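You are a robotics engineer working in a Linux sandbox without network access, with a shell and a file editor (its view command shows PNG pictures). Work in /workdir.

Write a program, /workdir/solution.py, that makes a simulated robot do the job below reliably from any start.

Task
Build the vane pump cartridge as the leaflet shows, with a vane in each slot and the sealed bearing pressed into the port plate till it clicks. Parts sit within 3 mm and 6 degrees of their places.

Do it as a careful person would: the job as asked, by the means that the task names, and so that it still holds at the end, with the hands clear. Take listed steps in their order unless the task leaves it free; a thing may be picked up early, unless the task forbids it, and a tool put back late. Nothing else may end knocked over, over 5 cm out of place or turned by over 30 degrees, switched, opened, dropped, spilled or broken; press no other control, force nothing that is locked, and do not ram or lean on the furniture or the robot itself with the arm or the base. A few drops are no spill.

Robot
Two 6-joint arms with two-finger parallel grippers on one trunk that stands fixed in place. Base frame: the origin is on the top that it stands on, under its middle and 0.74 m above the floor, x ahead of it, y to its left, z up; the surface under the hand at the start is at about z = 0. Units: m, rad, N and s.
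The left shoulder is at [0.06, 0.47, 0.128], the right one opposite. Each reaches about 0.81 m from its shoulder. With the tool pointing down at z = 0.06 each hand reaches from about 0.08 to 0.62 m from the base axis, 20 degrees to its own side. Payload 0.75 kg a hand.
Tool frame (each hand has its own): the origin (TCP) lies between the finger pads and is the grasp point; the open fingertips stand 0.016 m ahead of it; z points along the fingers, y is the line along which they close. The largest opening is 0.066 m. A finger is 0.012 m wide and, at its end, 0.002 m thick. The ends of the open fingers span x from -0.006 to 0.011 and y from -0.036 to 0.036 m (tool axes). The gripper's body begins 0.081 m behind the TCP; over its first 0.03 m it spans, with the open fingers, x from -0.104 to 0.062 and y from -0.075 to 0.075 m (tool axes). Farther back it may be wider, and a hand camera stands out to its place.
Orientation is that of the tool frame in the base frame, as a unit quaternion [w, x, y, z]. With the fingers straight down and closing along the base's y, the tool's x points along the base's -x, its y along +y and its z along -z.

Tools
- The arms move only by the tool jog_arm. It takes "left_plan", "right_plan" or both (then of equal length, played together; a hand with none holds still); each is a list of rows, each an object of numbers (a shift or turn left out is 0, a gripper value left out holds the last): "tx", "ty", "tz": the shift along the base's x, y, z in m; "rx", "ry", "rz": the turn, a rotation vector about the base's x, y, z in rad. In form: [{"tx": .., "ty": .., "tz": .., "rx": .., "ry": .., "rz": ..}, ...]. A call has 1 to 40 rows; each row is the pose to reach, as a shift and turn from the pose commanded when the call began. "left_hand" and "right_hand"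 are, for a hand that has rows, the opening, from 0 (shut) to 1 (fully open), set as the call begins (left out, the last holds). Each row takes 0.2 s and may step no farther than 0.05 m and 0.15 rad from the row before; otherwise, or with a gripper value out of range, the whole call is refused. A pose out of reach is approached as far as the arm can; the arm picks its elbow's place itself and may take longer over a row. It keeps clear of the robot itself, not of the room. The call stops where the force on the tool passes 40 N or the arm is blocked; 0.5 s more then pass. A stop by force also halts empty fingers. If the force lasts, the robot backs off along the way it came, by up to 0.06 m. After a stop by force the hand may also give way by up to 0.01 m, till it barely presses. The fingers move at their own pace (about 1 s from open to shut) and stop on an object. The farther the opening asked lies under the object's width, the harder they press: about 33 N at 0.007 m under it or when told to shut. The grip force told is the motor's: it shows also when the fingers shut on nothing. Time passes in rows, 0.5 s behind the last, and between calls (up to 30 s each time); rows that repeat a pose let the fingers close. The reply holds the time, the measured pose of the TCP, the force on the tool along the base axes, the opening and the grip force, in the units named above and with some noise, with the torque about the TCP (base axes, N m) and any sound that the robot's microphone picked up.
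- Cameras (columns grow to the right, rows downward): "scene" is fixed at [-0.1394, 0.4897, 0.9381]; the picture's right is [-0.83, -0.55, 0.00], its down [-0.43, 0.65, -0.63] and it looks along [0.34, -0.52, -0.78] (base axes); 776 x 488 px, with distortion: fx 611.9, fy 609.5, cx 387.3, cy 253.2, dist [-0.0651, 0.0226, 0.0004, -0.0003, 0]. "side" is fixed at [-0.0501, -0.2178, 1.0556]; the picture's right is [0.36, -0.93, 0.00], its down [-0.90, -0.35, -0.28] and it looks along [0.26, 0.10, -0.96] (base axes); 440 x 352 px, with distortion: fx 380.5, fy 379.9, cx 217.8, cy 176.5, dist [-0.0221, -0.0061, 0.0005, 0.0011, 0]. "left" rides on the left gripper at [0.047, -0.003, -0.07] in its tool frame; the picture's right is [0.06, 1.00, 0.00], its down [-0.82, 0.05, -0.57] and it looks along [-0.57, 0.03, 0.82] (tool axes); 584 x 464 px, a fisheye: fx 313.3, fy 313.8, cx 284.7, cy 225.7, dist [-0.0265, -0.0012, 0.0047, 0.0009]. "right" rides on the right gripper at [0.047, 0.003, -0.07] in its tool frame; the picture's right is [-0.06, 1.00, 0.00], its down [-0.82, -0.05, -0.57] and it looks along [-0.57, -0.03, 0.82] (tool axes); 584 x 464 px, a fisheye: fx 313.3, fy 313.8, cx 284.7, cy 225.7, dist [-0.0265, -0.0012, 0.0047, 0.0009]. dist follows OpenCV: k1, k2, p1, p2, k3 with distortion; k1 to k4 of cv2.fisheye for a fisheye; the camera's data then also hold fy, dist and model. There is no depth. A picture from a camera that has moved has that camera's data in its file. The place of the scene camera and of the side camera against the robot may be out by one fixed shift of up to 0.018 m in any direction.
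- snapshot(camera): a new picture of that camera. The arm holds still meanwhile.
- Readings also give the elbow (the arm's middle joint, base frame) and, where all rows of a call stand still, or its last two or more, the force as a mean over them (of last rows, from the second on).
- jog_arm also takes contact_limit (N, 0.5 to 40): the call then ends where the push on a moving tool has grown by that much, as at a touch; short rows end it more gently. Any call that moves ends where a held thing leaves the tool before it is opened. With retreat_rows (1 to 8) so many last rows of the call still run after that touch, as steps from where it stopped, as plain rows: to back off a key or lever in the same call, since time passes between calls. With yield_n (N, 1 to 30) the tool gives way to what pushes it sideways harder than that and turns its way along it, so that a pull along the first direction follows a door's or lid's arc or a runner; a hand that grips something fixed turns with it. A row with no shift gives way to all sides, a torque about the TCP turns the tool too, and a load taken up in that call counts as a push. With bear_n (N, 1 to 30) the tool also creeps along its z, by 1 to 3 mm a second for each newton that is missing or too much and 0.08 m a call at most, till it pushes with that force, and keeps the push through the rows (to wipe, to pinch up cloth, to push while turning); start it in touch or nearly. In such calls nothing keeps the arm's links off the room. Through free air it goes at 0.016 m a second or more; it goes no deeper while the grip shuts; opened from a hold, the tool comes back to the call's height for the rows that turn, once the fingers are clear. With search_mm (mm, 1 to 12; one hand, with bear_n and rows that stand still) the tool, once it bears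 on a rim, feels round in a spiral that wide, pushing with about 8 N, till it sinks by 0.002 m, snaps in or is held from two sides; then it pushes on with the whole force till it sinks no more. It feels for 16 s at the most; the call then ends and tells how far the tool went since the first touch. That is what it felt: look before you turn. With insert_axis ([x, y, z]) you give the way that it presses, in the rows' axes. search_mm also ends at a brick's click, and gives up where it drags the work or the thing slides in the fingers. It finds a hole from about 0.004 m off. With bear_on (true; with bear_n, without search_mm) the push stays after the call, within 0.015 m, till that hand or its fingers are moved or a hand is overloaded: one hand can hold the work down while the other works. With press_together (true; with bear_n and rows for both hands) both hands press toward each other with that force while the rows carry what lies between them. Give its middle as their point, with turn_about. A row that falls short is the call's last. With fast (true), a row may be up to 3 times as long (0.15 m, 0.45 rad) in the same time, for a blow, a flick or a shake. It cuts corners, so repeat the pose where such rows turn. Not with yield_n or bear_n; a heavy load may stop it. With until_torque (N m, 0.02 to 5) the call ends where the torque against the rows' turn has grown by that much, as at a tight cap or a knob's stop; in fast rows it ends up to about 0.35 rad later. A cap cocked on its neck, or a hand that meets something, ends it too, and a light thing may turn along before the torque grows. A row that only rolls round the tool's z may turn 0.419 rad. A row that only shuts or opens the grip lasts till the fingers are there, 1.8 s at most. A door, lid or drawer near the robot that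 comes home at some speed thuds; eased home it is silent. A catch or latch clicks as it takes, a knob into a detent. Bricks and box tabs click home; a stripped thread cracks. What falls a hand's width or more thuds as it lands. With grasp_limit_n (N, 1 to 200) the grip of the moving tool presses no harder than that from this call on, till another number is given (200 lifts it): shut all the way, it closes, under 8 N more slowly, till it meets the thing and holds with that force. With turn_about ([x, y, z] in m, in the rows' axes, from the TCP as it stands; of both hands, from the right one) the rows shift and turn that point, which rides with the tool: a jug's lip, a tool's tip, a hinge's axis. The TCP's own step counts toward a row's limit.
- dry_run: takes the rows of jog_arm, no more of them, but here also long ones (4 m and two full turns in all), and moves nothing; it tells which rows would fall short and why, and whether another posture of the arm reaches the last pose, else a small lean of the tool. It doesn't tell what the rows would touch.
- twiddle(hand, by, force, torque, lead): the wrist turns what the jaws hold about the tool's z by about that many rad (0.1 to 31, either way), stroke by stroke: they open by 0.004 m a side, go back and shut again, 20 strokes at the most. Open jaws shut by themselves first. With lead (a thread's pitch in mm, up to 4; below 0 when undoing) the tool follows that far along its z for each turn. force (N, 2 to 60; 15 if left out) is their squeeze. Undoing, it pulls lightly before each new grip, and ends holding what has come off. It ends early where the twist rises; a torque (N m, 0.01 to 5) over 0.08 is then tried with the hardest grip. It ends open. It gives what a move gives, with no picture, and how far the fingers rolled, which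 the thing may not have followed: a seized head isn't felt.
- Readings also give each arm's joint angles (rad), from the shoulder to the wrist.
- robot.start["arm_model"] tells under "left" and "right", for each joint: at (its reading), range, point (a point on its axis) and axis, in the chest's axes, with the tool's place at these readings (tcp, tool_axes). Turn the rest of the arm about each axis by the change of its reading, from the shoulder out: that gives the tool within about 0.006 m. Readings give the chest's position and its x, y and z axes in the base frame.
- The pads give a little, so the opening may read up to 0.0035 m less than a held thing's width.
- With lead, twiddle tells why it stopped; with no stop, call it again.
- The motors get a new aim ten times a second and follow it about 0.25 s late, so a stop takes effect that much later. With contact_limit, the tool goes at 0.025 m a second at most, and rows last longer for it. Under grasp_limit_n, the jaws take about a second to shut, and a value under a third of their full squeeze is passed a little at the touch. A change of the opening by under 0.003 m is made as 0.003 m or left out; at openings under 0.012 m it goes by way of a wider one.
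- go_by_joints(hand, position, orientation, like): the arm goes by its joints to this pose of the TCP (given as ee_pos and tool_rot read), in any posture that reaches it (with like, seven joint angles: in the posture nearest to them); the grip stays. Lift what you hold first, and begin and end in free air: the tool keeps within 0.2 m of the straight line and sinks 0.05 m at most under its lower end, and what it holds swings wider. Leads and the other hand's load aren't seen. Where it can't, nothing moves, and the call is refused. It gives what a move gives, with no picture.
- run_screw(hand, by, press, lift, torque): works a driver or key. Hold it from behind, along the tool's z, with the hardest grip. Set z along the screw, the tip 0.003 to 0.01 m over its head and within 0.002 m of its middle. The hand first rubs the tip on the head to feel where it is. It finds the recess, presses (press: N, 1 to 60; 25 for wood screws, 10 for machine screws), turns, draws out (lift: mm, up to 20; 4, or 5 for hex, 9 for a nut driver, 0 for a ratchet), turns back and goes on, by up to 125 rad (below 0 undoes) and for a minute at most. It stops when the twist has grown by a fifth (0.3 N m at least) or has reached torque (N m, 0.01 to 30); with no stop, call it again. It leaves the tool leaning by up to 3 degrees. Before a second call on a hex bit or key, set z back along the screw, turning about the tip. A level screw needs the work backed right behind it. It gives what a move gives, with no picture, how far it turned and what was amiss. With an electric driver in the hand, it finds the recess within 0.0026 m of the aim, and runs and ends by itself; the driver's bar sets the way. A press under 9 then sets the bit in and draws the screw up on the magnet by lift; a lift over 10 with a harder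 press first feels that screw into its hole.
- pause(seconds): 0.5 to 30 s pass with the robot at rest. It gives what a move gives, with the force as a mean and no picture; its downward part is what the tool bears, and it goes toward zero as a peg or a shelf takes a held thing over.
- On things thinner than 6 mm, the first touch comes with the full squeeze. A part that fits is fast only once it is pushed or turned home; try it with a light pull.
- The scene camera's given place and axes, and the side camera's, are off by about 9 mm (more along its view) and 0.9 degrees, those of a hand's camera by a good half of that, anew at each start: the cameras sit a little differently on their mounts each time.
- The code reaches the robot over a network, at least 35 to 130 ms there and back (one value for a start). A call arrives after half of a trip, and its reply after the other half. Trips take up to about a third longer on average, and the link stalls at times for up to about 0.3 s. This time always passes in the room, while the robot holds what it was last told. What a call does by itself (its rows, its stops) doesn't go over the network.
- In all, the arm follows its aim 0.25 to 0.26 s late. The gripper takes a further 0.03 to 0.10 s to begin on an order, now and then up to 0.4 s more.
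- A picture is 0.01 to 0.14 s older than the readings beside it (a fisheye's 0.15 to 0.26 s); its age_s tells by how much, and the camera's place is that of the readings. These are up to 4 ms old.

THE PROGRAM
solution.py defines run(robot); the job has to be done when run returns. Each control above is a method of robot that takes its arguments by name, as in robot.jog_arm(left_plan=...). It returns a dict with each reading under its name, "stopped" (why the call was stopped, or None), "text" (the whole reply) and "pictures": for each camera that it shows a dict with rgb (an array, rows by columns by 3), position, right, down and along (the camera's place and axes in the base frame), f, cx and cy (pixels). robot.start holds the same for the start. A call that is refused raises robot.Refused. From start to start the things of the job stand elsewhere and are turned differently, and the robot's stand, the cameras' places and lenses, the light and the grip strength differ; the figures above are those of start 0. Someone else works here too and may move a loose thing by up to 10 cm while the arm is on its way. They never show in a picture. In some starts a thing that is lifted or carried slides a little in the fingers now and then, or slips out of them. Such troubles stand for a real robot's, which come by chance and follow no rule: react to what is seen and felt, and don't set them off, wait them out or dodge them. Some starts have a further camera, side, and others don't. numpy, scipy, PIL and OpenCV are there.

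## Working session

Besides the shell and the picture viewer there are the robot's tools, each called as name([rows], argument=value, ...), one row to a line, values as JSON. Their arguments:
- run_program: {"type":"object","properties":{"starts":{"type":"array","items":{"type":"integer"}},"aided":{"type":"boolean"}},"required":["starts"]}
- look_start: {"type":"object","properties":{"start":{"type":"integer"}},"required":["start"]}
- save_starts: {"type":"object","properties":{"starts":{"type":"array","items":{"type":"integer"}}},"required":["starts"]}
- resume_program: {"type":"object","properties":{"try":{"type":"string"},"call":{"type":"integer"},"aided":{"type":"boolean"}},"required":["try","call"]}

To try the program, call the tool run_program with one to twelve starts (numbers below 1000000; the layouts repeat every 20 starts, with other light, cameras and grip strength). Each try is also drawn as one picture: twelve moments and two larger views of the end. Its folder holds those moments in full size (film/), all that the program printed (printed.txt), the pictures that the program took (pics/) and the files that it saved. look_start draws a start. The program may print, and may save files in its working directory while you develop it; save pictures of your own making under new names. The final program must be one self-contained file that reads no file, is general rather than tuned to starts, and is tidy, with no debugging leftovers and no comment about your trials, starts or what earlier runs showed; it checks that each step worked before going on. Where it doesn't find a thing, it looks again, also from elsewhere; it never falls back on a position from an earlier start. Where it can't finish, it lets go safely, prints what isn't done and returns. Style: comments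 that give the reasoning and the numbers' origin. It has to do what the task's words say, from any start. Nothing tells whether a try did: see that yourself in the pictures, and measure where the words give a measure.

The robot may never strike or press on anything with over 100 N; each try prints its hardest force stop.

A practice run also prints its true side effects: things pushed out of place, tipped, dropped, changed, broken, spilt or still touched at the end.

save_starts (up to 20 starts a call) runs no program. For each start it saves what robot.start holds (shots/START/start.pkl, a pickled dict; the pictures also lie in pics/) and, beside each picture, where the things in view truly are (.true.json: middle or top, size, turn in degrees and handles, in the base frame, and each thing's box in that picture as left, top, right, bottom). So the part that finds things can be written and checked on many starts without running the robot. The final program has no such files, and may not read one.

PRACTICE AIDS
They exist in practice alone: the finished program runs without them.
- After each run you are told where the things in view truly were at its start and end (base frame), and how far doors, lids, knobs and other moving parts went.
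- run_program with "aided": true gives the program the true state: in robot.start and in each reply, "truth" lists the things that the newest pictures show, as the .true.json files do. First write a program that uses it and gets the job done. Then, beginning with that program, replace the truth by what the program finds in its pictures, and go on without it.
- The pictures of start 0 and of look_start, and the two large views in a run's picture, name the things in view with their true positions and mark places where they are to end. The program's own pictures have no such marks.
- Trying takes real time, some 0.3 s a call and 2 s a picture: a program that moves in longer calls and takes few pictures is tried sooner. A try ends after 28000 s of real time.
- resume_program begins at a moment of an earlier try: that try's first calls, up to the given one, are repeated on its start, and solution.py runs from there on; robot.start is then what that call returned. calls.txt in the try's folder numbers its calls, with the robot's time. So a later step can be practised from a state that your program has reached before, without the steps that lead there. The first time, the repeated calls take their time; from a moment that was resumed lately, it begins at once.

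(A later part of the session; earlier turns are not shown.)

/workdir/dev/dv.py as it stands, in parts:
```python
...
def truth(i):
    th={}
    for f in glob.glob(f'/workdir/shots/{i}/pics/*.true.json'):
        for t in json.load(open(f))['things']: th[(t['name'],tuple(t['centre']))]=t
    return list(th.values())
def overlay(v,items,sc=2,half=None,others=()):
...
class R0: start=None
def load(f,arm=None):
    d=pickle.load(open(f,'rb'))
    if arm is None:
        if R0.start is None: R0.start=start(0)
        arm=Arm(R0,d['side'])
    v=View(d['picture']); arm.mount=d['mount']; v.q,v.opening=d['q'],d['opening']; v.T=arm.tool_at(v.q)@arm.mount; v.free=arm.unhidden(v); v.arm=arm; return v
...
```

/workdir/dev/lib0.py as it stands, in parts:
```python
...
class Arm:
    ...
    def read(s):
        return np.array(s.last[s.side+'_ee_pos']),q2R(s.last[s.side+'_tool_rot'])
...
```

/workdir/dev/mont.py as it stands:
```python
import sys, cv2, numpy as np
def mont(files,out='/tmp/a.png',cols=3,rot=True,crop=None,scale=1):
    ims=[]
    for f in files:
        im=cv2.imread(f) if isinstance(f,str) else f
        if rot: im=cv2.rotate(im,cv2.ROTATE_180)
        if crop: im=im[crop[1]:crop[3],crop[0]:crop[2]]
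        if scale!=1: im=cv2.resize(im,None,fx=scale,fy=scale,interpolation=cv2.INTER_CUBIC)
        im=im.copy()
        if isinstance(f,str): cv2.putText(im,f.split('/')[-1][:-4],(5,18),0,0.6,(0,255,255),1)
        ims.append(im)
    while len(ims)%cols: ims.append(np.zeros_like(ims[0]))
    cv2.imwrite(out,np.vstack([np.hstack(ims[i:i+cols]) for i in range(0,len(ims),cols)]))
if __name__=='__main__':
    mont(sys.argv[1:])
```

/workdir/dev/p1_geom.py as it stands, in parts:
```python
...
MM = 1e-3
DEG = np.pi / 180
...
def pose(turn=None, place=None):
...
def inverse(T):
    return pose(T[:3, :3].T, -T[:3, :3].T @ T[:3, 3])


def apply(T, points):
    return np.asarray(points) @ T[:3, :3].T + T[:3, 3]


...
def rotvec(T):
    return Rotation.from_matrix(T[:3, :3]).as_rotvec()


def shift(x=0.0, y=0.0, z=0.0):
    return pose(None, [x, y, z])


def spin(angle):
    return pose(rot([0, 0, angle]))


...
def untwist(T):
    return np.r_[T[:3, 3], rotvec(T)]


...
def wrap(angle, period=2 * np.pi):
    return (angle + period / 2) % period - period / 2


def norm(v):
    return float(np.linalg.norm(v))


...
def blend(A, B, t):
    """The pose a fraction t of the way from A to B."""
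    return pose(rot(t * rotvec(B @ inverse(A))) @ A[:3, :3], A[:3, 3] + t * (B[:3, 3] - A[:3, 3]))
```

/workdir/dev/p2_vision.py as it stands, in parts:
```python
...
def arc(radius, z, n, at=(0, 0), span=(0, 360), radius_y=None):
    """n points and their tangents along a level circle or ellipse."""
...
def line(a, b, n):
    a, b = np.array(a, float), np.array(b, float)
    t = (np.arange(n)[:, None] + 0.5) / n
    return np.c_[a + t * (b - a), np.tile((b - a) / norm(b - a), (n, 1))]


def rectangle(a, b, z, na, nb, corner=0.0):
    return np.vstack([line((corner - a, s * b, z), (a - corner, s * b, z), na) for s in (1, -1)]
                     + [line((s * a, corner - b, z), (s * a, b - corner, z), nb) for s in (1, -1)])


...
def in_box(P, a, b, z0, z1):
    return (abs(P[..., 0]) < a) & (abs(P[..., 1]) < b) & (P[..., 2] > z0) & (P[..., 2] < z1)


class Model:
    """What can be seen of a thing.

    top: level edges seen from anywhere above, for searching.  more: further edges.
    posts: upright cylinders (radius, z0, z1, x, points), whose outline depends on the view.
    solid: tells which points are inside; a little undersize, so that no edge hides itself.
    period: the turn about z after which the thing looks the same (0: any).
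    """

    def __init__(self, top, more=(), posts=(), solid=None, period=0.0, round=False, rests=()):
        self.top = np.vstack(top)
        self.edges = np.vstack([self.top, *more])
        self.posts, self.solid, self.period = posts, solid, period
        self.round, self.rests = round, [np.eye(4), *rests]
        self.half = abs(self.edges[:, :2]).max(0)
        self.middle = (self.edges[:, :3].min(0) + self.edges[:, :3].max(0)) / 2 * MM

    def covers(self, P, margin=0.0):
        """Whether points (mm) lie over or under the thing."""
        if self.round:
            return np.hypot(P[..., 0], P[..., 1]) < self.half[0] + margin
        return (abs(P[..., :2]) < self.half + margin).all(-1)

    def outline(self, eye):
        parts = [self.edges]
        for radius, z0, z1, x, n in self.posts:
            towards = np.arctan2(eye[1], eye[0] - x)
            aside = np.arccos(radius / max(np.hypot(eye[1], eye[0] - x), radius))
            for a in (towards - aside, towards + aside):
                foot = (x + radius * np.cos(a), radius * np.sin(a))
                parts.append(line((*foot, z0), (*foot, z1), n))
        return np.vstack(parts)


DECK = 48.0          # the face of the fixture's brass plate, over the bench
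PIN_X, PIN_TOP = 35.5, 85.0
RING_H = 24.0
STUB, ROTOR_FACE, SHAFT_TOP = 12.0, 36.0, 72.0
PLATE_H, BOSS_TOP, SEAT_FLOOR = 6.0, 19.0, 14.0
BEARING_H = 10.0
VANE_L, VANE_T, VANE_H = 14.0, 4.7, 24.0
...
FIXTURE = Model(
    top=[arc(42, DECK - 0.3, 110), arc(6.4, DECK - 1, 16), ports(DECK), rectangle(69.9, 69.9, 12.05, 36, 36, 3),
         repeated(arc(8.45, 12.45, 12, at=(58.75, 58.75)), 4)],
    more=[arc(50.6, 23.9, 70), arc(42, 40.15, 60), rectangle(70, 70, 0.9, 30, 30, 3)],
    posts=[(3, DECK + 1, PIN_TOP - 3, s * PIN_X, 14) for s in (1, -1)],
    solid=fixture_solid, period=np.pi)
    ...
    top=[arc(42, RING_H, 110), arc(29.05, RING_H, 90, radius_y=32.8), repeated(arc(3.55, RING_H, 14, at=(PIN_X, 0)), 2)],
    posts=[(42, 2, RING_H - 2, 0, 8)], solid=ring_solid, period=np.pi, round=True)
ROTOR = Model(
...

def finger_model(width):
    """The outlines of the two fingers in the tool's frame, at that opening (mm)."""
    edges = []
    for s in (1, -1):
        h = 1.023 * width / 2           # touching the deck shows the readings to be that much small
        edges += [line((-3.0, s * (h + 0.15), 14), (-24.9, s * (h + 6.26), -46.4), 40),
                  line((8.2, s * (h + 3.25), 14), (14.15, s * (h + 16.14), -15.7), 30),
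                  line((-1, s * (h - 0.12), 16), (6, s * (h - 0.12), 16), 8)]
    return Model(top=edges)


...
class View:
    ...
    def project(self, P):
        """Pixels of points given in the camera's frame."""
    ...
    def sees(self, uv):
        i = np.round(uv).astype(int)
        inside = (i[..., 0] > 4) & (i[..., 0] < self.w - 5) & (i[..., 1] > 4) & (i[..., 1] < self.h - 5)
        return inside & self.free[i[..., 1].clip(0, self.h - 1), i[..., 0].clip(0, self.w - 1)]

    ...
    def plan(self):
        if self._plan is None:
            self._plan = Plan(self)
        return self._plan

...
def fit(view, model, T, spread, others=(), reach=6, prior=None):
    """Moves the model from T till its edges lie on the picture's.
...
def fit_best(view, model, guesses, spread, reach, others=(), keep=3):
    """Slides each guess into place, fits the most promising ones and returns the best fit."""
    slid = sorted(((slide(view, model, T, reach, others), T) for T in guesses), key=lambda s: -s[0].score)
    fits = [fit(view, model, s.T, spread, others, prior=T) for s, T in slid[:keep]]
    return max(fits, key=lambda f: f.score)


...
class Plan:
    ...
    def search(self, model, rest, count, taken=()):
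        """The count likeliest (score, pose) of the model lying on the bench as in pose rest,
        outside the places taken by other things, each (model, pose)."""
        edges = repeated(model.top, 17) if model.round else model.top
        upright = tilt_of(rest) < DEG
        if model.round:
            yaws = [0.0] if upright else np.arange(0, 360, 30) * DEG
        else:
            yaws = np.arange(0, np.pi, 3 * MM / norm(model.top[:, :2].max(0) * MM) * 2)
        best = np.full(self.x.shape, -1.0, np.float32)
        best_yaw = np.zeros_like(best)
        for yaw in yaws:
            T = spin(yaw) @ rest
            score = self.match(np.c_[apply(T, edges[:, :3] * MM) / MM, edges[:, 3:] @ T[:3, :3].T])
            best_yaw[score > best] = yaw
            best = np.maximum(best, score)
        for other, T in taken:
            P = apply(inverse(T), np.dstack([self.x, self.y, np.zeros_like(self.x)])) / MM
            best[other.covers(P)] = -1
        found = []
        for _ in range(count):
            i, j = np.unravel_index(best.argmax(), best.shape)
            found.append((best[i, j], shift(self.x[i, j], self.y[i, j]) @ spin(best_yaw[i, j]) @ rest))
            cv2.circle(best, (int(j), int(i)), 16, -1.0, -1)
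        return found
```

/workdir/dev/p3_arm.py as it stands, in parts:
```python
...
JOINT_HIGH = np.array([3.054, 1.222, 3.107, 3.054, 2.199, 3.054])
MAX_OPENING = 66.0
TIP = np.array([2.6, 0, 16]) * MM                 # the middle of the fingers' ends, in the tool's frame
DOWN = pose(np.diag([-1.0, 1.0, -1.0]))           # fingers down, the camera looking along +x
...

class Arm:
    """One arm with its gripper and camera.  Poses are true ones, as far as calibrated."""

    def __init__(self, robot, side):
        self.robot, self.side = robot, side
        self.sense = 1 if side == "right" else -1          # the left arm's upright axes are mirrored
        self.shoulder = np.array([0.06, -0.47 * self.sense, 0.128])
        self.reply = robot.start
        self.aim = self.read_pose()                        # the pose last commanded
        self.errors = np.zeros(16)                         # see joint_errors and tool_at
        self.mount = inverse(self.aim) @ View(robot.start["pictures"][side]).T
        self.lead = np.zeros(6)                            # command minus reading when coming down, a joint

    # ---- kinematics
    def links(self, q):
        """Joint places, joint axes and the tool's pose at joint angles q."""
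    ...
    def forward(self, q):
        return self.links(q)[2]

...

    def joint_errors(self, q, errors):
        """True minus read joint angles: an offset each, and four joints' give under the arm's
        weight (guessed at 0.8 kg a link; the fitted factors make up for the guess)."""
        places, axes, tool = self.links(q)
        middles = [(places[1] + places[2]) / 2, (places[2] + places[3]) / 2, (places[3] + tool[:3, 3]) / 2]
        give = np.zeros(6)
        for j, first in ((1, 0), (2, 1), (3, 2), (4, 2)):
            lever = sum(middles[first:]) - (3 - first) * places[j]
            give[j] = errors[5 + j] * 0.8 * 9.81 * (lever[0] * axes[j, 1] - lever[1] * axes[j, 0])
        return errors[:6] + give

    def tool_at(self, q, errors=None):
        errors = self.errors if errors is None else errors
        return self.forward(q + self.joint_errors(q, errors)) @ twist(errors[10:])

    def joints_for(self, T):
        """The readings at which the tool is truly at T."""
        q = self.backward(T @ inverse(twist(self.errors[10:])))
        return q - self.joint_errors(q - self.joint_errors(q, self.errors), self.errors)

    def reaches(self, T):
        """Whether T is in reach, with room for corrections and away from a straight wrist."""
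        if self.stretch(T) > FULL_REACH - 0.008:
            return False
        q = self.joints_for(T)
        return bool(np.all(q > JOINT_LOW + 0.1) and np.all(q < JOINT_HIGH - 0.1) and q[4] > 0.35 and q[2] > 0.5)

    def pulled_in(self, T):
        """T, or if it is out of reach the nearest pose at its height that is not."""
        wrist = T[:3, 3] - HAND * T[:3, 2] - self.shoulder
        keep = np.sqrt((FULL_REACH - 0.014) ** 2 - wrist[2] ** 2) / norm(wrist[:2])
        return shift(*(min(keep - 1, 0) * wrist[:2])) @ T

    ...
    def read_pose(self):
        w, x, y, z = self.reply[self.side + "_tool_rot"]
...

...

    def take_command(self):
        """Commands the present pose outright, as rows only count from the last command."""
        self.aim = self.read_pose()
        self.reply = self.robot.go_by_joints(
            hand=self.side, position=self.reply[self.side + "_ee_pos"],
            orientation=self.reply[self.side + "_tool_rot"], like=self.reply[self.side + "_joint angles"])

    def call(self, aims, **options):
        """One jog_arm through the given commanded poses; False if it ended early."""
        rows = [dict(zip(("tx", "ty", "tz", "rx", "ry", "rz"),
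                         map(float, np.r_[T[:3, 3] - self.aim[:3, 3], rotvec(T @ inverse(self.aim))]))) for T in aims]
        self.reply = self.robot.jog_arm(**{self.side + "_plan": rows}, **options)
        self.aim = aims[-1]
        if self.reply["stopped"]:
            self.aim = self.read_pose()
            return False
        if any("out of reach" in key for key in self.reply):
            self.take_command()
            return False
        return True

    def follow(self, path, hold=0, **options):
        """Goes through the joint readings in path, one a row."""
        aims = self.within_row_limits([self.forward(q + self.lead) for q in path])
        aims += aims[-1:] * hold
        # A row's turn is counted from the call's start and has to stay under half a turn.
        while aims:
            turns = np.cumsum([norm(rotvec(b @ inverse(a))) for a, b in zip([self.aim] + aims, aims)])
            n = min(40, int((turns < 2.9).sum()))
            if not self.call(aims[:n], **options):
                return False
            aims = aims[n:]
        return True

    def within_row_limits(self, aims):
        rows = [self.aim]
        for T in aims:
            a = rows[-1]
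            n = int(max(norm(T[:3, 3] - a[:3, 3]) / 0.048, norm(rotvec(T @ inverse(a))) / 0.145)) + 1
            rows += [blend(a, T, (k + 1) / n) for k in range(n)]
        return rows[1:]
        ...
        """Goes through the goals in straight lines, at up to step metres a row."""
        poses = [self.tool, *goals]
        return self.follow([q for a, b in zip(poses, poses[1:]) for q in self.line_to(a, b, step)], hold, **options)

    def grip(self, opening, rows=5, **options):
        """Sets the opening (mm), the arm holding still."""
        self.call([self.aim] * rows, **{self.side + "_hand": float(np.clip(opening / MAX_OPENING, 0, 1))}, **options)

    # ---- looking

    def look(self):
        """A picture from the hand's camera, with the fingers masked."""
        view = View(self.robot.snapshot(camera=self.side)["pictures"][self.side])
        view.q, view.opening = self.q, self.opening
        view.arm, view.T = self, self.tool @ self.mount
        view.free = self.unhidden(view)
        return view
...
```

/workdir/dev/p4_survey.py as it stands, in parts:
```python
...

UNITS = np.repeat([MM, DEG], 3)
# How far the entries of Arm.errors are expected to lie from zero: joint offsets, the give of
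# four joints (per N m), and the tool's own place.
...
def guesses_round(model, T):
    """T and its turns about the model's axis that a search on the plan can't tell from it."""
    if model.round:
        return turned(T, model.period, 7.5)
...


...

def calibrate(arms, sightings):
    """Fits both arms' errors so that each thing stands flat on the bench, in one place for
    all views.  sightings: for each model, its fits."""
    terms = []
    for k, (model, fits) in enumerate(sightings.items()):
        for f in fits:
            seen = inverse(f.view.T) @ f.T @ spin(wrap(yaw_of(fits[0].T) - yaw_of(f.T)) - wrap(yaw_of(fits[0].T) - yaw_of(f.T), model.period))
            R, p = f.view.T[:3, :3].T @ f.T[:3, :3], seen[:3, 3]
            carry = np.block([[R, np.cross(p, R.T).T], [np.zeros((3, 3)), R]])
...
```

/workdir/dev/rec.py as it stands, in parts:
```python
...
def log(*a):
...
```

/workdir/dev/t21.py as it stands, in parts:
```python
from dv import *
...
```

View /tmp/a.png

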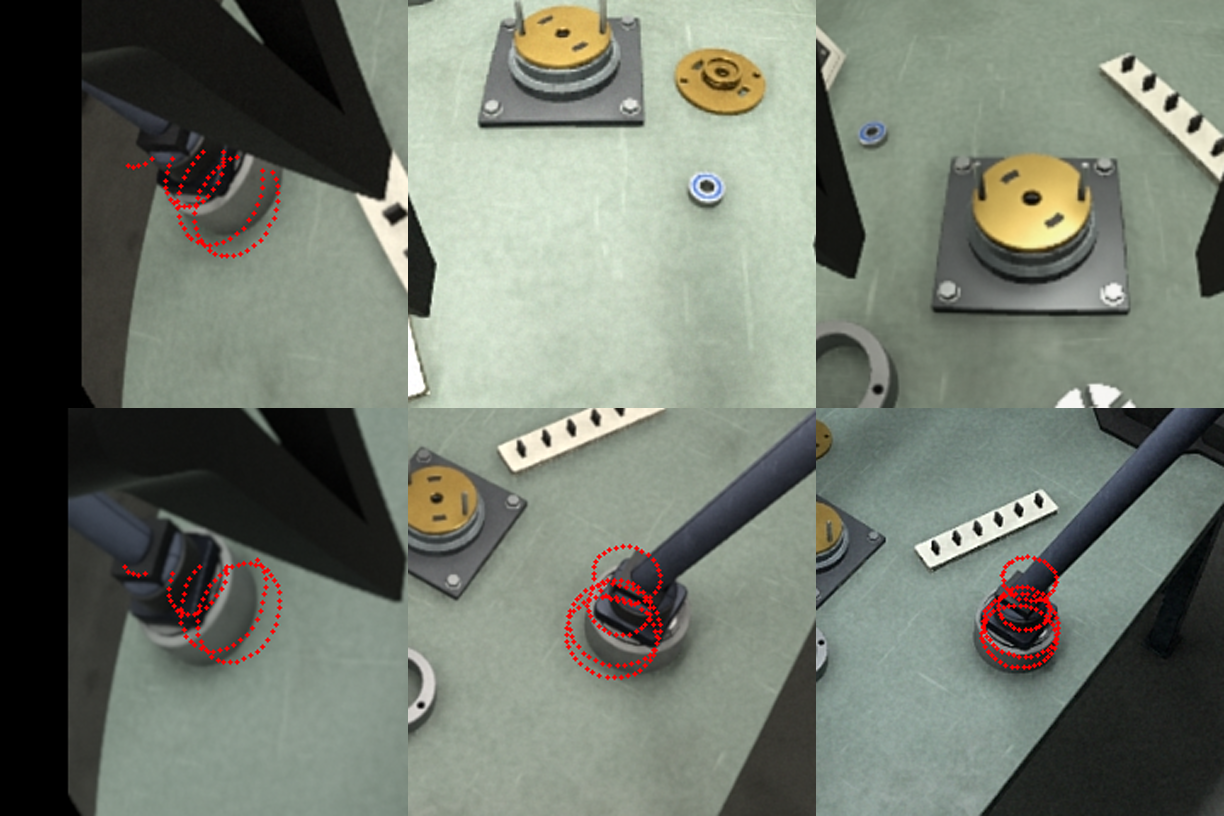

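```bash
cd /workdir/dev; python3 - <<'E'
s=open('p3_arm.py').read()
s=s.replace('''MAX_OPENING = 66.0
''','''# A joint's reading falls short of its command by the sag under the arm's weight and by half
# its friction band; both measured by coming to one pose from either side (degrees, a joint;
# SAG and BAND_GROWTH per N m).
SAG = np.array([0, 0.155, 0.19, 0, 0, 0]) * DEG
BAND = np.array([0.32, 0.21, 0.21, 0.16, 0.08, 0.32]) * DEG
BAND_GROWTH = np.array([0, 0.063, 0.063, 0, 0, 0]) * DEG
MAX_OPENING = 66.0
''')
s=s.replace('''        self.lead = np.zeros(6)                            # command minus reading when coming down, a joint
''','''        self.wanted = self.q                               # the joint readings last asked for
        self.heading = np.zeros(6)                         # the way each joint last turned, -1 to 1
        self.lead = np.zeros(6)                            # what landing here has shown the command to lack
''')
a=s.index('    def joint_errors'); b=s.index('    def tool_at')
s=s[:a]+'''    def weight_torques(self, q):
        """Guessed at 0.8 kg a link; the factors fitted to these torques make up for the guess."""
        places, axes, tool = self.links(q)
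        middles = [(places[1] + places[2]) / 2, (places[2] + places[3]) / 2, (places[3] + tool[:3, 3]) / 2]
        torques = np.zeros(6)
        for j, first in ((1, 0), (2, 1), (3, 2), (4, 2)):
            lever = sum(middles[first:]) - (3 - first) * places[j]
            torques[j] = 0.8 * 9.81 * (lever[0] * axes[j, 1] - lever[1] * axes[j, 0])
        return torques

    def joint_errors(self, q, errors):
        """True minus read joint angles: an offset each, and four joints' give under the weight."""
        return errors[:6] + np.r_[0, errors[6:10], 0] * self.weight_torques(q)

'''+s[b:]
a=s.index('    def take_command'); b=s.index('    # ---- looking')
s=s[:a]+'''    def take_command(self):
        """Commands the present pose outright, as rows only count from the last command."""
        self.aim = self.read_pose()
        try:
            self.reply = self.robot.go_by_joints(
                hand=self.side, position=self.reply[self.side + "_ee_pos"],
                orientation=self.reply[self.side + "_tool_rot"], like=self.reply[self.side + "_joint angles"])
        except self.robot.Refused:
            pass                        # the command is then the pose that was reached, to some millimetres
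        self.wanted = self.q

    def call(self, aims, **options):
        """One jog_arm through the given commanded poses; False if it ended early."""
        rows = [dict(zip(("tx", "ty", "tz", "rx", "ry", "rz"),
                         map(float, np.r_[T[:3, 3] - self.aim[:3, 3], rotvec(T @ inverse(self.aim))]))) for T in aims]
        self.reply = self.robot.jog_arm(**{self.side + "_plan": rows}, **options)
        self.aim = aims[-1]
        if self.reply["stopped"] or any("out of reach" in key for key in self.reply):
            self.take_command()
            return False
        return True

    def command_for(self, q):
        """The pose to command so that the joints come to read q."""
        self.heading = np.clip(self.heading + (q - self.wanted) / (0.15 * DEG), -1, 1)
        self.wanted = q
        torques = self.weight_torques(q)
        return self.forward(q - SAG * torques + (BAND + BAND_GROWTH * abs(torques)) * self.heading + self.lead)

    def follow(self, path, hold=1, **options):
        """Goes through the joint readings in path, one a row."""
        aims = [self.aim]
        for q in path:
            a, b = aims[-1], self.command_for(q)
            n = int(max(norm(b[:3, 3] - a[:3, 3]) / 0.048, norm(rotvec(b @ inverse(a))) / 0.145)) + 1
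            aims += [blend(a, b, (k + 1) / n) for k in range(n)]
        aims = aims[1:] + aims[-1:] * hold
        while aims:
            # A row's turn is counted from the call's start and has to stay under half a turn.
            n = next((k for k, T in enumerate(aims[:40]) if norm(rotvec(T @ inverse(self.aim))) > 2.9), 40)
            if not self.call(aims[:n], **options):
                return False
            aims = aims[n:]
        return True

    @property
    def target(self):
        return self.tool_at(self.wanted)

    def swing(self, a, b, step):
        """Joint readings from pose a to b, starting and ending gently, clear of the mast.  The
        hand turns about the upright, so what it holds stays level, and that way round in which
        the last joint has room."""
        qa, qb = self.joints_for(a), self.joints_for(b)
        yaws = [np.arctan2(-T[0, 1], T[1, 1]) for T in (a, b)]
        turn = self.sense * ((qb - qa)[0] - (qb - qa)[5])
        turn += wrap(yaws[1] - yaws[0] - turn)
        leans = [spin(-yaw) @ T for yaw, T in zip(yaws, (a, b))]
        n = int(1.5 * max(norm(b[:3, 3] - a[:3, 3]) / step, abs(qb - qa).max() / min(0.16, 6 * step))) + 1
        path = []
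        for t in np.arange(1, n) / n:
            t = t * t * (3 - 2 * t)
            T = spin(yaws[0] + t * turn) @ blend(*leans, t)
            T[:3, 3] = a[:3, 3] + t * (b[:3, 3] - a[:3, 3])
            q = self.joints_for(self.pulled_in(off_the_mast(T, min(norm(a[:2, 3]), norm(b[:2, 3])))))
            even = qa[5] + t * (qb[5] - qa[5])
            path.append(np.r_[q[:5], np.clip(even + wrap(q[5] - even), -2.98, 2.98)])
        return path + [qb]

    def move(self, *goals, step=0.04, hold=2):
        """Goes through the goals at up to step metres a row."""
        poses = [self.target, *goals]
        self.lead = np.zeros(6)
        return self.follow([q for a, b in zip(poses, poses[1:]) if norm(untwist(inverse(a) @ b)) > 1e-4
                            for q in self.swing(a, b, step)] or [self.wanted], hold)

    def travel(self, goal, height, step=0.04):
        """Goes to goal with the fingertips at that height or more on the way."""
        ends = [shift(z=max(height - apply(T, TIP)[2], 0)) @ T for T in (self.target, goal)]
        ends = [T if self.reaches(T) else self.pulled_in(T) for T in ends]
        return self.move(ends[0], off_the_mast(ends[0]), off_the_mast(ends[1]), ends[1], goal, step=step)

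    def straight(self, a, b):
        """Joint readings from a to b in even rows of about 4 mm: the arm follows these
        smoothly, while it ignores much shorter ones or jumps at them."""
        n = max(round(norm(b[:3, 3] - a[:3, 3]) / 0.004), 1)
        return [self.joints_for(blend(a, b, (k + 1) / n)) for k in range(n)]

    def glide(self, dz, hold=1):
        """Goes straight up by dz (mm), or down."""
        return self.follow(self.straight(self.target, shift(z=dz * MM) @ self.target), hold)

    def land(self, T, rise):
        """Comes down on T from rise (mm) above it.

        Friction makes small corrections hit or miss, but the same approach ends within 0.4 mm
        of the same place.  So each correction is a new landing, the joints that rest on the way
        down coming from one side each time.
        """
        top, here = shift(z=rise * MM) @ T, self.target
        up = shift(z=max(top[2, 3] - here[2, 3], 0)) @ here
        q = self.joints_for(top)
        hook = [q - t * np.array([1.0, 0, 0, 0.6, 0, 1.5]) * DEG for t in (1, 1, 0.5, 0, 0)]
        path = self.swing(here, up, 0.015) if up[2, 3] > here[2, 3] else []
        if norm(untwist(inverse(up) @ top) / UNITS) > 6:
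            path += self.swing(up, top, 0.02)
        if not self.follow(path + hook + self.straight(top, T), hold=2):
            return False
        # Up to 3 degrees are put down to the load, the rest to something in the way.
        self.lead = np.clip(self.lead + 0.85 * (self.wanted - self.q), -3 * DEG, 3 * DEG)
        return True

    def grip(self, opening, rows=6):
        """Sets the opening (mm), the arm holding still."""
        self.call([self.aim] * rows, **{self.side + "_hand": float(np.clip(opening / MAX_OPENING, 0, 1))})

'''+s[b:]
s=s.replace('''class Arm:''','''def off_the_mast(T, distance=0.2):
    """T moved out to that distance from the mast; at 0.2 m the hand can turn freely."""
    return shift(*(T[:2, 3] * max(min(distance, 0.2) / norm(T[:2, 3]) - 1, 0))) @ T


class Arm:''')
open('p3_arm.py','w').write(s)
s=open('p4_survey.py').read()
s=s.replace('UNITS = np.repeat([MM, DEG], 3)\n',''); open('p4_survey.py','w').write(s)
s=open('p1_geom.py').read()
s=s.replace('UP = np','UNITS = np.repeat([MM, DEG], 3)        # of a shift and a turn\nUP = np'); open('p1_geom.py','w').write(s)
E
cat > t24.py <<'E'
from dv import *
import glob
print(sorted(glob.glob('../runs/003_start0/*.pkl')))
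for i in (0,2,7,13):
    print([t for t in truth(i) if t['name']=='leaflet'][:1])
E
python3 t24.py
```

```text
['../runs/003_start0/bear0.pkl', '../runs/003_start0/bear1.pkl', '../runs/003_start0/bear2.pkl', '../runs/003_start0/fing0.pkl', '../runs/003_start0/fing1.pkl', '../runs/003_start0/fing2.pkl', '../runs/003_start0/fing3.pkl', '../runs/003_start0/fing4.pkl', '../runs/003_start0/fixL0.pkl', '../runs/003_start0/fixL1.pkl', '../runs/003_start0/fixL2.pkl', '../runs/003_start0/fixL3.pkl', '../runs/003_start0/fixL4.pkl', '../runs/003_start0/fixL5.pkl', '../runs/003_start0/fixL6.pkl', '../runs/003_start0/fixL7.pkl', '../runs/003_start0/fixL8.pkl', '../runs/003_start0/fixL9.pkl', '../runs/003_start0/fixR0.pkl', '../runs/003_start0/fixR1.pkl', '../runs/003_start0/fixR10.pkl', '../runs/003_start0/fixR11.pkl', '../runs/003_start0/fixR12.pkl', '../runs/003_start0/fixR2.pkl', '../runs/003_start0/fixR3.pkl', '../runs/003_start0/fixR4.pkl', '../runs/003_start0/fixR5.pkl', '../runs/003_start0/fixR6.pkl', '../runs/003_start0/fixR7.pkl', '../runs/003_start0/fixR8.pkl', '../runs/003_start0/fixR9.pkl', '../runs/003_start0/port0.pkl', '../runs/003_start0/port1.pkl', '../runs/003_start0/port2.pkl', '../runs/003_start0/port3.pkl', '../runs/003_start0/port4.pkl', '../runs/003_start0/port5.pkl', '../runs/003_start0/ring0.pkl', '../runs/003_start0/ring1.pkl', '../runs/003_start0/ring2.pkl', '../runs/003_start0/ring3.pkl', '../runs/003_start0/rot0.pkl', '../runs/003_start0/rot1.pkl', '../runs/003_start0/rot2.pkl', '../runs/003_start0/rot3.pkl', '../runs/003_start0/rot4.pkl', '../runs/003_start0/vane0.pkl', '../runs/003_start0/vane1.pkl', '../runs/003_start0/vane2.pkl', '../runs/003_start0/vane3.pkl', '../runs/003_start0/vane4.pkl', '../runs/003_start0/vane5.pkl']
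[{'name': 'leaflet', 'centre': [0.565, -0.081, 0.133], 'size': [0.42, 0.193, 0.265], 'yaw': -92.0, 'tilt': 0, 'foot_top_z': [0.0, 0.265], 'box': [-61, 166, 84, 378]}]
[{'name': 'leaflet', 'centre': [0.627, 0.139, 0.133], 'size': [0.42, 0.193, 0.265], 'yaw': -92.0, 'tilt': 0, 'foot_top_z': [0.0, 0.265], 'box': [102, 243, 509, 475]}]
[{'name': 'leaflet', 'centre': [0.61, 0.117, 0.133], 'size': [0.42, 0.193, 0.265], 'yaw': -90.0, 'tilt': 0, 'foot_top_z': [0.0, 0.265], 'box': [55, 234, 488, 474]}]
[{'name': 'leaflet', 'centre': [0.622, 0.119, 0.133], 'size': [0.42, 0.193, 0.265], 'yaw': -89.0, 'tilt': 0, 'foot_top_z': [0.0, 0.265], 'box': [101, 235, 509, 473]}]
```

```bash
cd /workdir/dev; cat > t25.py <<'E'
from dv import *
import dv
from t22 import *
def calibrated(d):
    dv.log=lambda *a:None
    arms=[Arm(R0,s) for s in ('right','left')]; views=[]; fits=[]
    for a in arms:
        sw=[load(f'../runs/{d}/sweep_{a.side}{k}.pkl',a) for k in range(4)]; views+=sw
        v=sw[3]; T=v.plan().search(FIXTURE,np.eye(4),1)[0][1]
        T=fit_best(v,FIXTURE,guesses_round(FIXTURE,T),(20,20,20,6,6,6),12).T
        for v in sw[1:]+[load(f'../runs/{d}/cal_{a.side}{k}.pkl',a) for k in range(4)]:
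            f=fit_best(v,FIXTURE,[T],(20,20,20,6,6,6),60); f=fit(v,FIXTURE,f.T,(20,20,20,6,6,6),reach=10); f.view=v
            if f.score>.6: fits.append(f)
    P=calibrate(arms,{FIXTURE:fits})
    for v in views: v.T=v.arm.tool_at(v.q)@v.arm.mount; v._plan=None
    return arms,views,P[FIXTURE]
if __name__=='__main__':
    ims=[]
    for d in ('010_start13','009_start0'):
        arms,views,F=calibrated(d)
        t=[t for t in truth(int(d.split('start')[1])) if t['name']=='leaflet'][0]
        T=shift(*t['centre'][:2])@spin((t['yaw']+90)*DEG)@shift(-.0965)
        m=Model([line((0,-210,0),(0,210,0),40),line((186,-210,265),(186,210,265),40)]+[line((0,s,0),(186,s,265),30) for s in (210,-210)])
        ims+=[overlay(views[k],[(m,T)],1) for k in (2,6,7)]
    mont(ims,cols=3,scale=.75)
E
python3 t25.py
```

```text
(no output)
```

View /tmp/a.png

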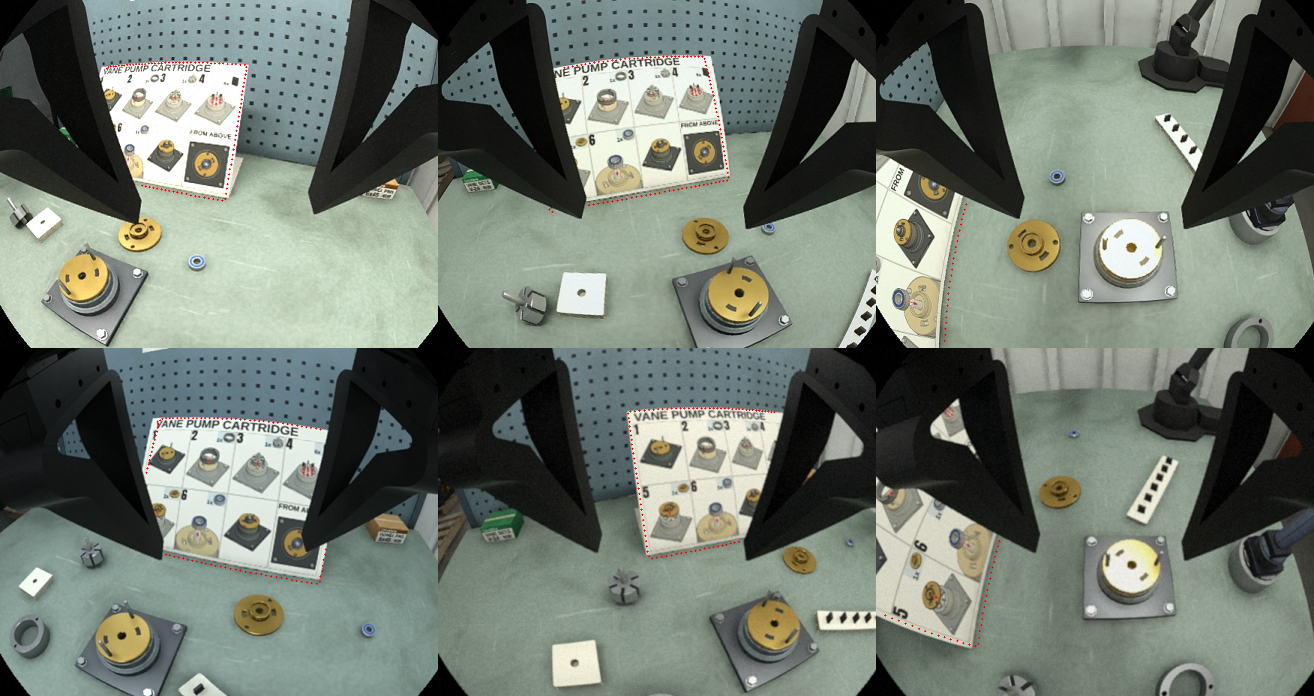

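```bash
cd /workdir/dev; python3 - <<'E'
s=open('p2_vision.py').read()
a=s.index('class Model:'); b=s.index('DECK = 48.0')
s=s[:a]+'''class Model:
    """What can be seen of a thing.

    top: level edges seen from anywhere above, for searching.  more: further edges.
    posts: upright cylinders (radius, z0, z1, x, points), whose outline depends on the view.
    solid: tells which points are inside; a little undersize, so that no edge hides itself.
    period: the turn about z after which the thing looks the same (0: any).
    disc: whether it is round, seen from above.  rests: other ways in which it can lie.
    """

    def __init__(self, top, more=(), posts=(), solid=None, period=0.0, disc=False, rests=()):
        self.top = np.vstack(top)
        self.edges = np.vstack([self.top, *more])
        self.posts, self.solid, self.period = posts, solid, period
        self.disc, self.rests = disc, [np.eye(4), *rests]
        self.low, self.high = self.edges[:, :3].min(0), self.edges[:, :3].max(0)
        self.middle = (self.low + self.high) / 2 * MM
        # Points all over the thing (m), to keep the hand away from.
        self.cloud = np.vstack([self.edges] + [arc(r, z, 10, at=(x, 0)) for r, z0, z1, x, _ in posts
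                                               for z in np.linspace(z0, z1 + 2, 9)])[:, :3] * MM

    def covers(self, P):
        """Whether points (mm) lie over or under the thing."""
        if self.disc:
            return np.hypot(P[..., 0], P[..., 1]) < self.high[0]
        return ((P[..., :2] > self.low[:2]) & (P[..., :2] < self.high[:2])).all(-1)

    def outline(self, eye):
        parts = [self.edges]
        for radius, z0, z1, x, n in self.posts:
            towards = np.arctan2(eye[1], eye[0] - x)
            aside = np.arccos(radius / max(np.hypot(eye[1], eye[0] - x), radius))
            for a in (towards - aside, towards + aside):
                foot = (x + radius * np.cos(a), radius * np.sin(a))
                parts.append(line((*foot, z0), (*foot, z1), n))
        return np.vstack(parts)


'''+s[b:]
s=s.replace('round=True','disc=True').replace('model.round','model.disc')
s=s.replace('''

def finger_model''','''VANE = Model(
    top=[rectangle(VANE_L / 2, VANE_T / 2, VANE_H, 10, 4, 0.5)],
    more=[rectangle(VANE_L / 2, VANE_T / 2, 0, 10, 6, 0.5)]
    + [line((x * VANE_L / 2, y * VANE_T / 2, 1), (x * VANE_L / 2, y * VANE_T / 2, VANE_H - 1), 18)
       for x in (1, -1) for y in (1, -1)],
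    solid=lambda P: in_box(P, VANE_L / 2 - 0.1, VANE_T / 2 - 0.05, 0.1, VANE_H - 0.1), period=np.pi)
# The leaflet's frame is in the middle of its lower edge, x pointing to its back.
LEAFLET_SLOPE = np.array([186.0, 0, 265.0])
LEAFLET = Model(top=[line(t * LEAFLET_SLOPE - [0, 210, 0], t * LEAFLET_SLOPE + [0, 210, 0], 30) for t in np.linspace(0, 1, 20)])
# The robot's own mast: its foot, its joint and its pole, which leans back.
MAST = Model(top=[arc(54, z, 30) for z in (10, 25, 40)] + [arc(42, z, 24) for z in (55, 70, 85, 100)]
             + [arc(25, z, 16, at=(0.2 * (100 - z), 0)) for z in range(115, 400, 15)], disc=True)


def finger_model''')
open('p2_vision.py','w').write(s)
s=open('p4_survey.py').read().replace('model.round','model.disc')
s=s.replace('''def calibrate(''','''def find_leaflet(views):
    """The leaflet's pose to about 12 mm: where it is brighter inside its outline than outside."""
    up = LEAFLET_SLOPE / norm(LEAFLET_SLOPE)
    rim = [(t * LEAFLET_SLOPE + [0, y, 0], up * (1 - 2 * t)) for t in (0, 1) for y in np.linspace(-190, 190, 6)]
    rim += [(t * LEAFLET_SLOPE + [0, 210 * s, 0], np.array([0, -s, 0])) for t in (0.1, 0.35, 0.6, 0.85) for s in (1, -1)]
    pairs = np.array([[point + s * 12 * inward for point, inward in rim] for s in (1, -1)]) * MM
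    spots = np.stack(np.meshgrid(np.arange(0.35, 0.75, 0.012), np.arange(-0.5, 0.5, 0.012), 0), -1).reshape(-1, 3)
    yaws = np.arange(-30, 31, 3) * DEG
    score = np.zeros((len(yaws), len(spots)))
    for view in views:
        paper = cv2.morphologyEx(view.channels[..., 0], cv2.MORPH_CLOSE, np.ones((7, 7)))      # without the print
        for k, yaw in enumerate(yaws):
            P = apply(inverse(view.T), apply(spin(yaw), pairs)[:, :, None] + spots).astype(np.float32)
            uv = view.project(P).astype(np.float32)
            inner, outer = (cv2.remap(paper, at[..., 0], at[..., 1], cv2.INTER_NEAREST) + 1 for at in uv)
            score[k] += (np.clip(inner / outer - 1, -0.25, 0.25) * view.sees(uv).all(0)).sum(0)
    k, j = np.unravel_index(score.argmax(), score.shape)
    log('leaflet', score.max(), spots[j], yaws[k] / DEG)
    return pose(None, spots[j]) @ spin(yaws[k])


def calibrate(''')
open('p4_survey.py','w').write(s)
E
cat > t26.py <<'E'
from t25 import *
for d in RUNS:
    arms,views,F=calibrated(d); dv.log=print
    t=[t for t in truth(int(d.split('start')[1])) if t['name']=='leaflet'][0]
    T=shift(*t['centre'][:2])@spin((t['yaw']+90)*DEG)@shift(-.0965); t0=time.time()
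    L=find_leaflet(views); print(d,untwist(inverse(T)@L)/UNITS,'%.1f'%(time.time()-t0))
E
python3 t26.py
```

```text
leaflet 12.949694514274597 [ 0.47 -0.07  0.  ] -3.0
009_start0 [ 1.1   9.68  0.    0.    0.   -1.  ] 0.8Traceback (most recent call last):
  File "/workdir/dev/t26.py", line 4, in <module>
    t=[t for t in truth(int(d.split('start')[1])) if t['name']=='leaflet'][0]
      ~~~~~~~~~~~~~~~~~~~~~~~~~~~~~~~~~~~~~~~~~~~~~~~~~~~~~~~~~~~~~~~~~~~~^^^
IndexError: list index out of range
```

```bash
cd /workdir/dev; sed -i "s/if t\['name'\]=='leaflet'\]\[0\]/if t['name']=='leaflet']; t=t[0] if t else dict(centre=(.616,-.17),yaw=-92)/" t26.py; python3 t26.py
```

```text
leaflet 12.949694514274597 [ 0.47 -0.07  0.  ] -3.0
009_start0 [ 1.1   9.68  0.    0.    0.   -1.  ] 1.0
leaflet 11.332009851932526 [ 0.53 -0.16  0.  ] 0.0
009_start5 [10.34  2.99  0.    0.    0.    2.  ] 1.0
leaflet 12.859009742736816 [0.54 0.14 0.  ] -3.0
010_start2 [11.66 -5.96  0.    0.    0.   -1.  ] 1.0
leaflet 12.219263672828674 [0.52 0.11 0.  ] 0.0
010_start7 [ 4.5 -5.   0.   0.   0.   0. ] 1.0
leaflet 13.05357825756073 [0.51 0.02 0.  ] -3.0
010_start8 [ 7.67 -5.66  0.    0.    0.    0.  ] 0.9
leaflet 12.761366307735443 [0.53 0.11 0.  ] 0.0
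010_start13 [ 4.39 -5.39  0.    0.    0.   -1.  ] 1.0
leaflet 11.067428827285767 [0.54 0.27 0.  ] -6.0
010_start17 [ 7.93 -8.75  0.    0.    0.   -1.  ] 0.9
leaflet 11.555561304092407 [0.51 0.08 0.  ] -6.0
010_start19 [-2.05 -9.9   0.    0.    0.   -2.  ] 1.0
```

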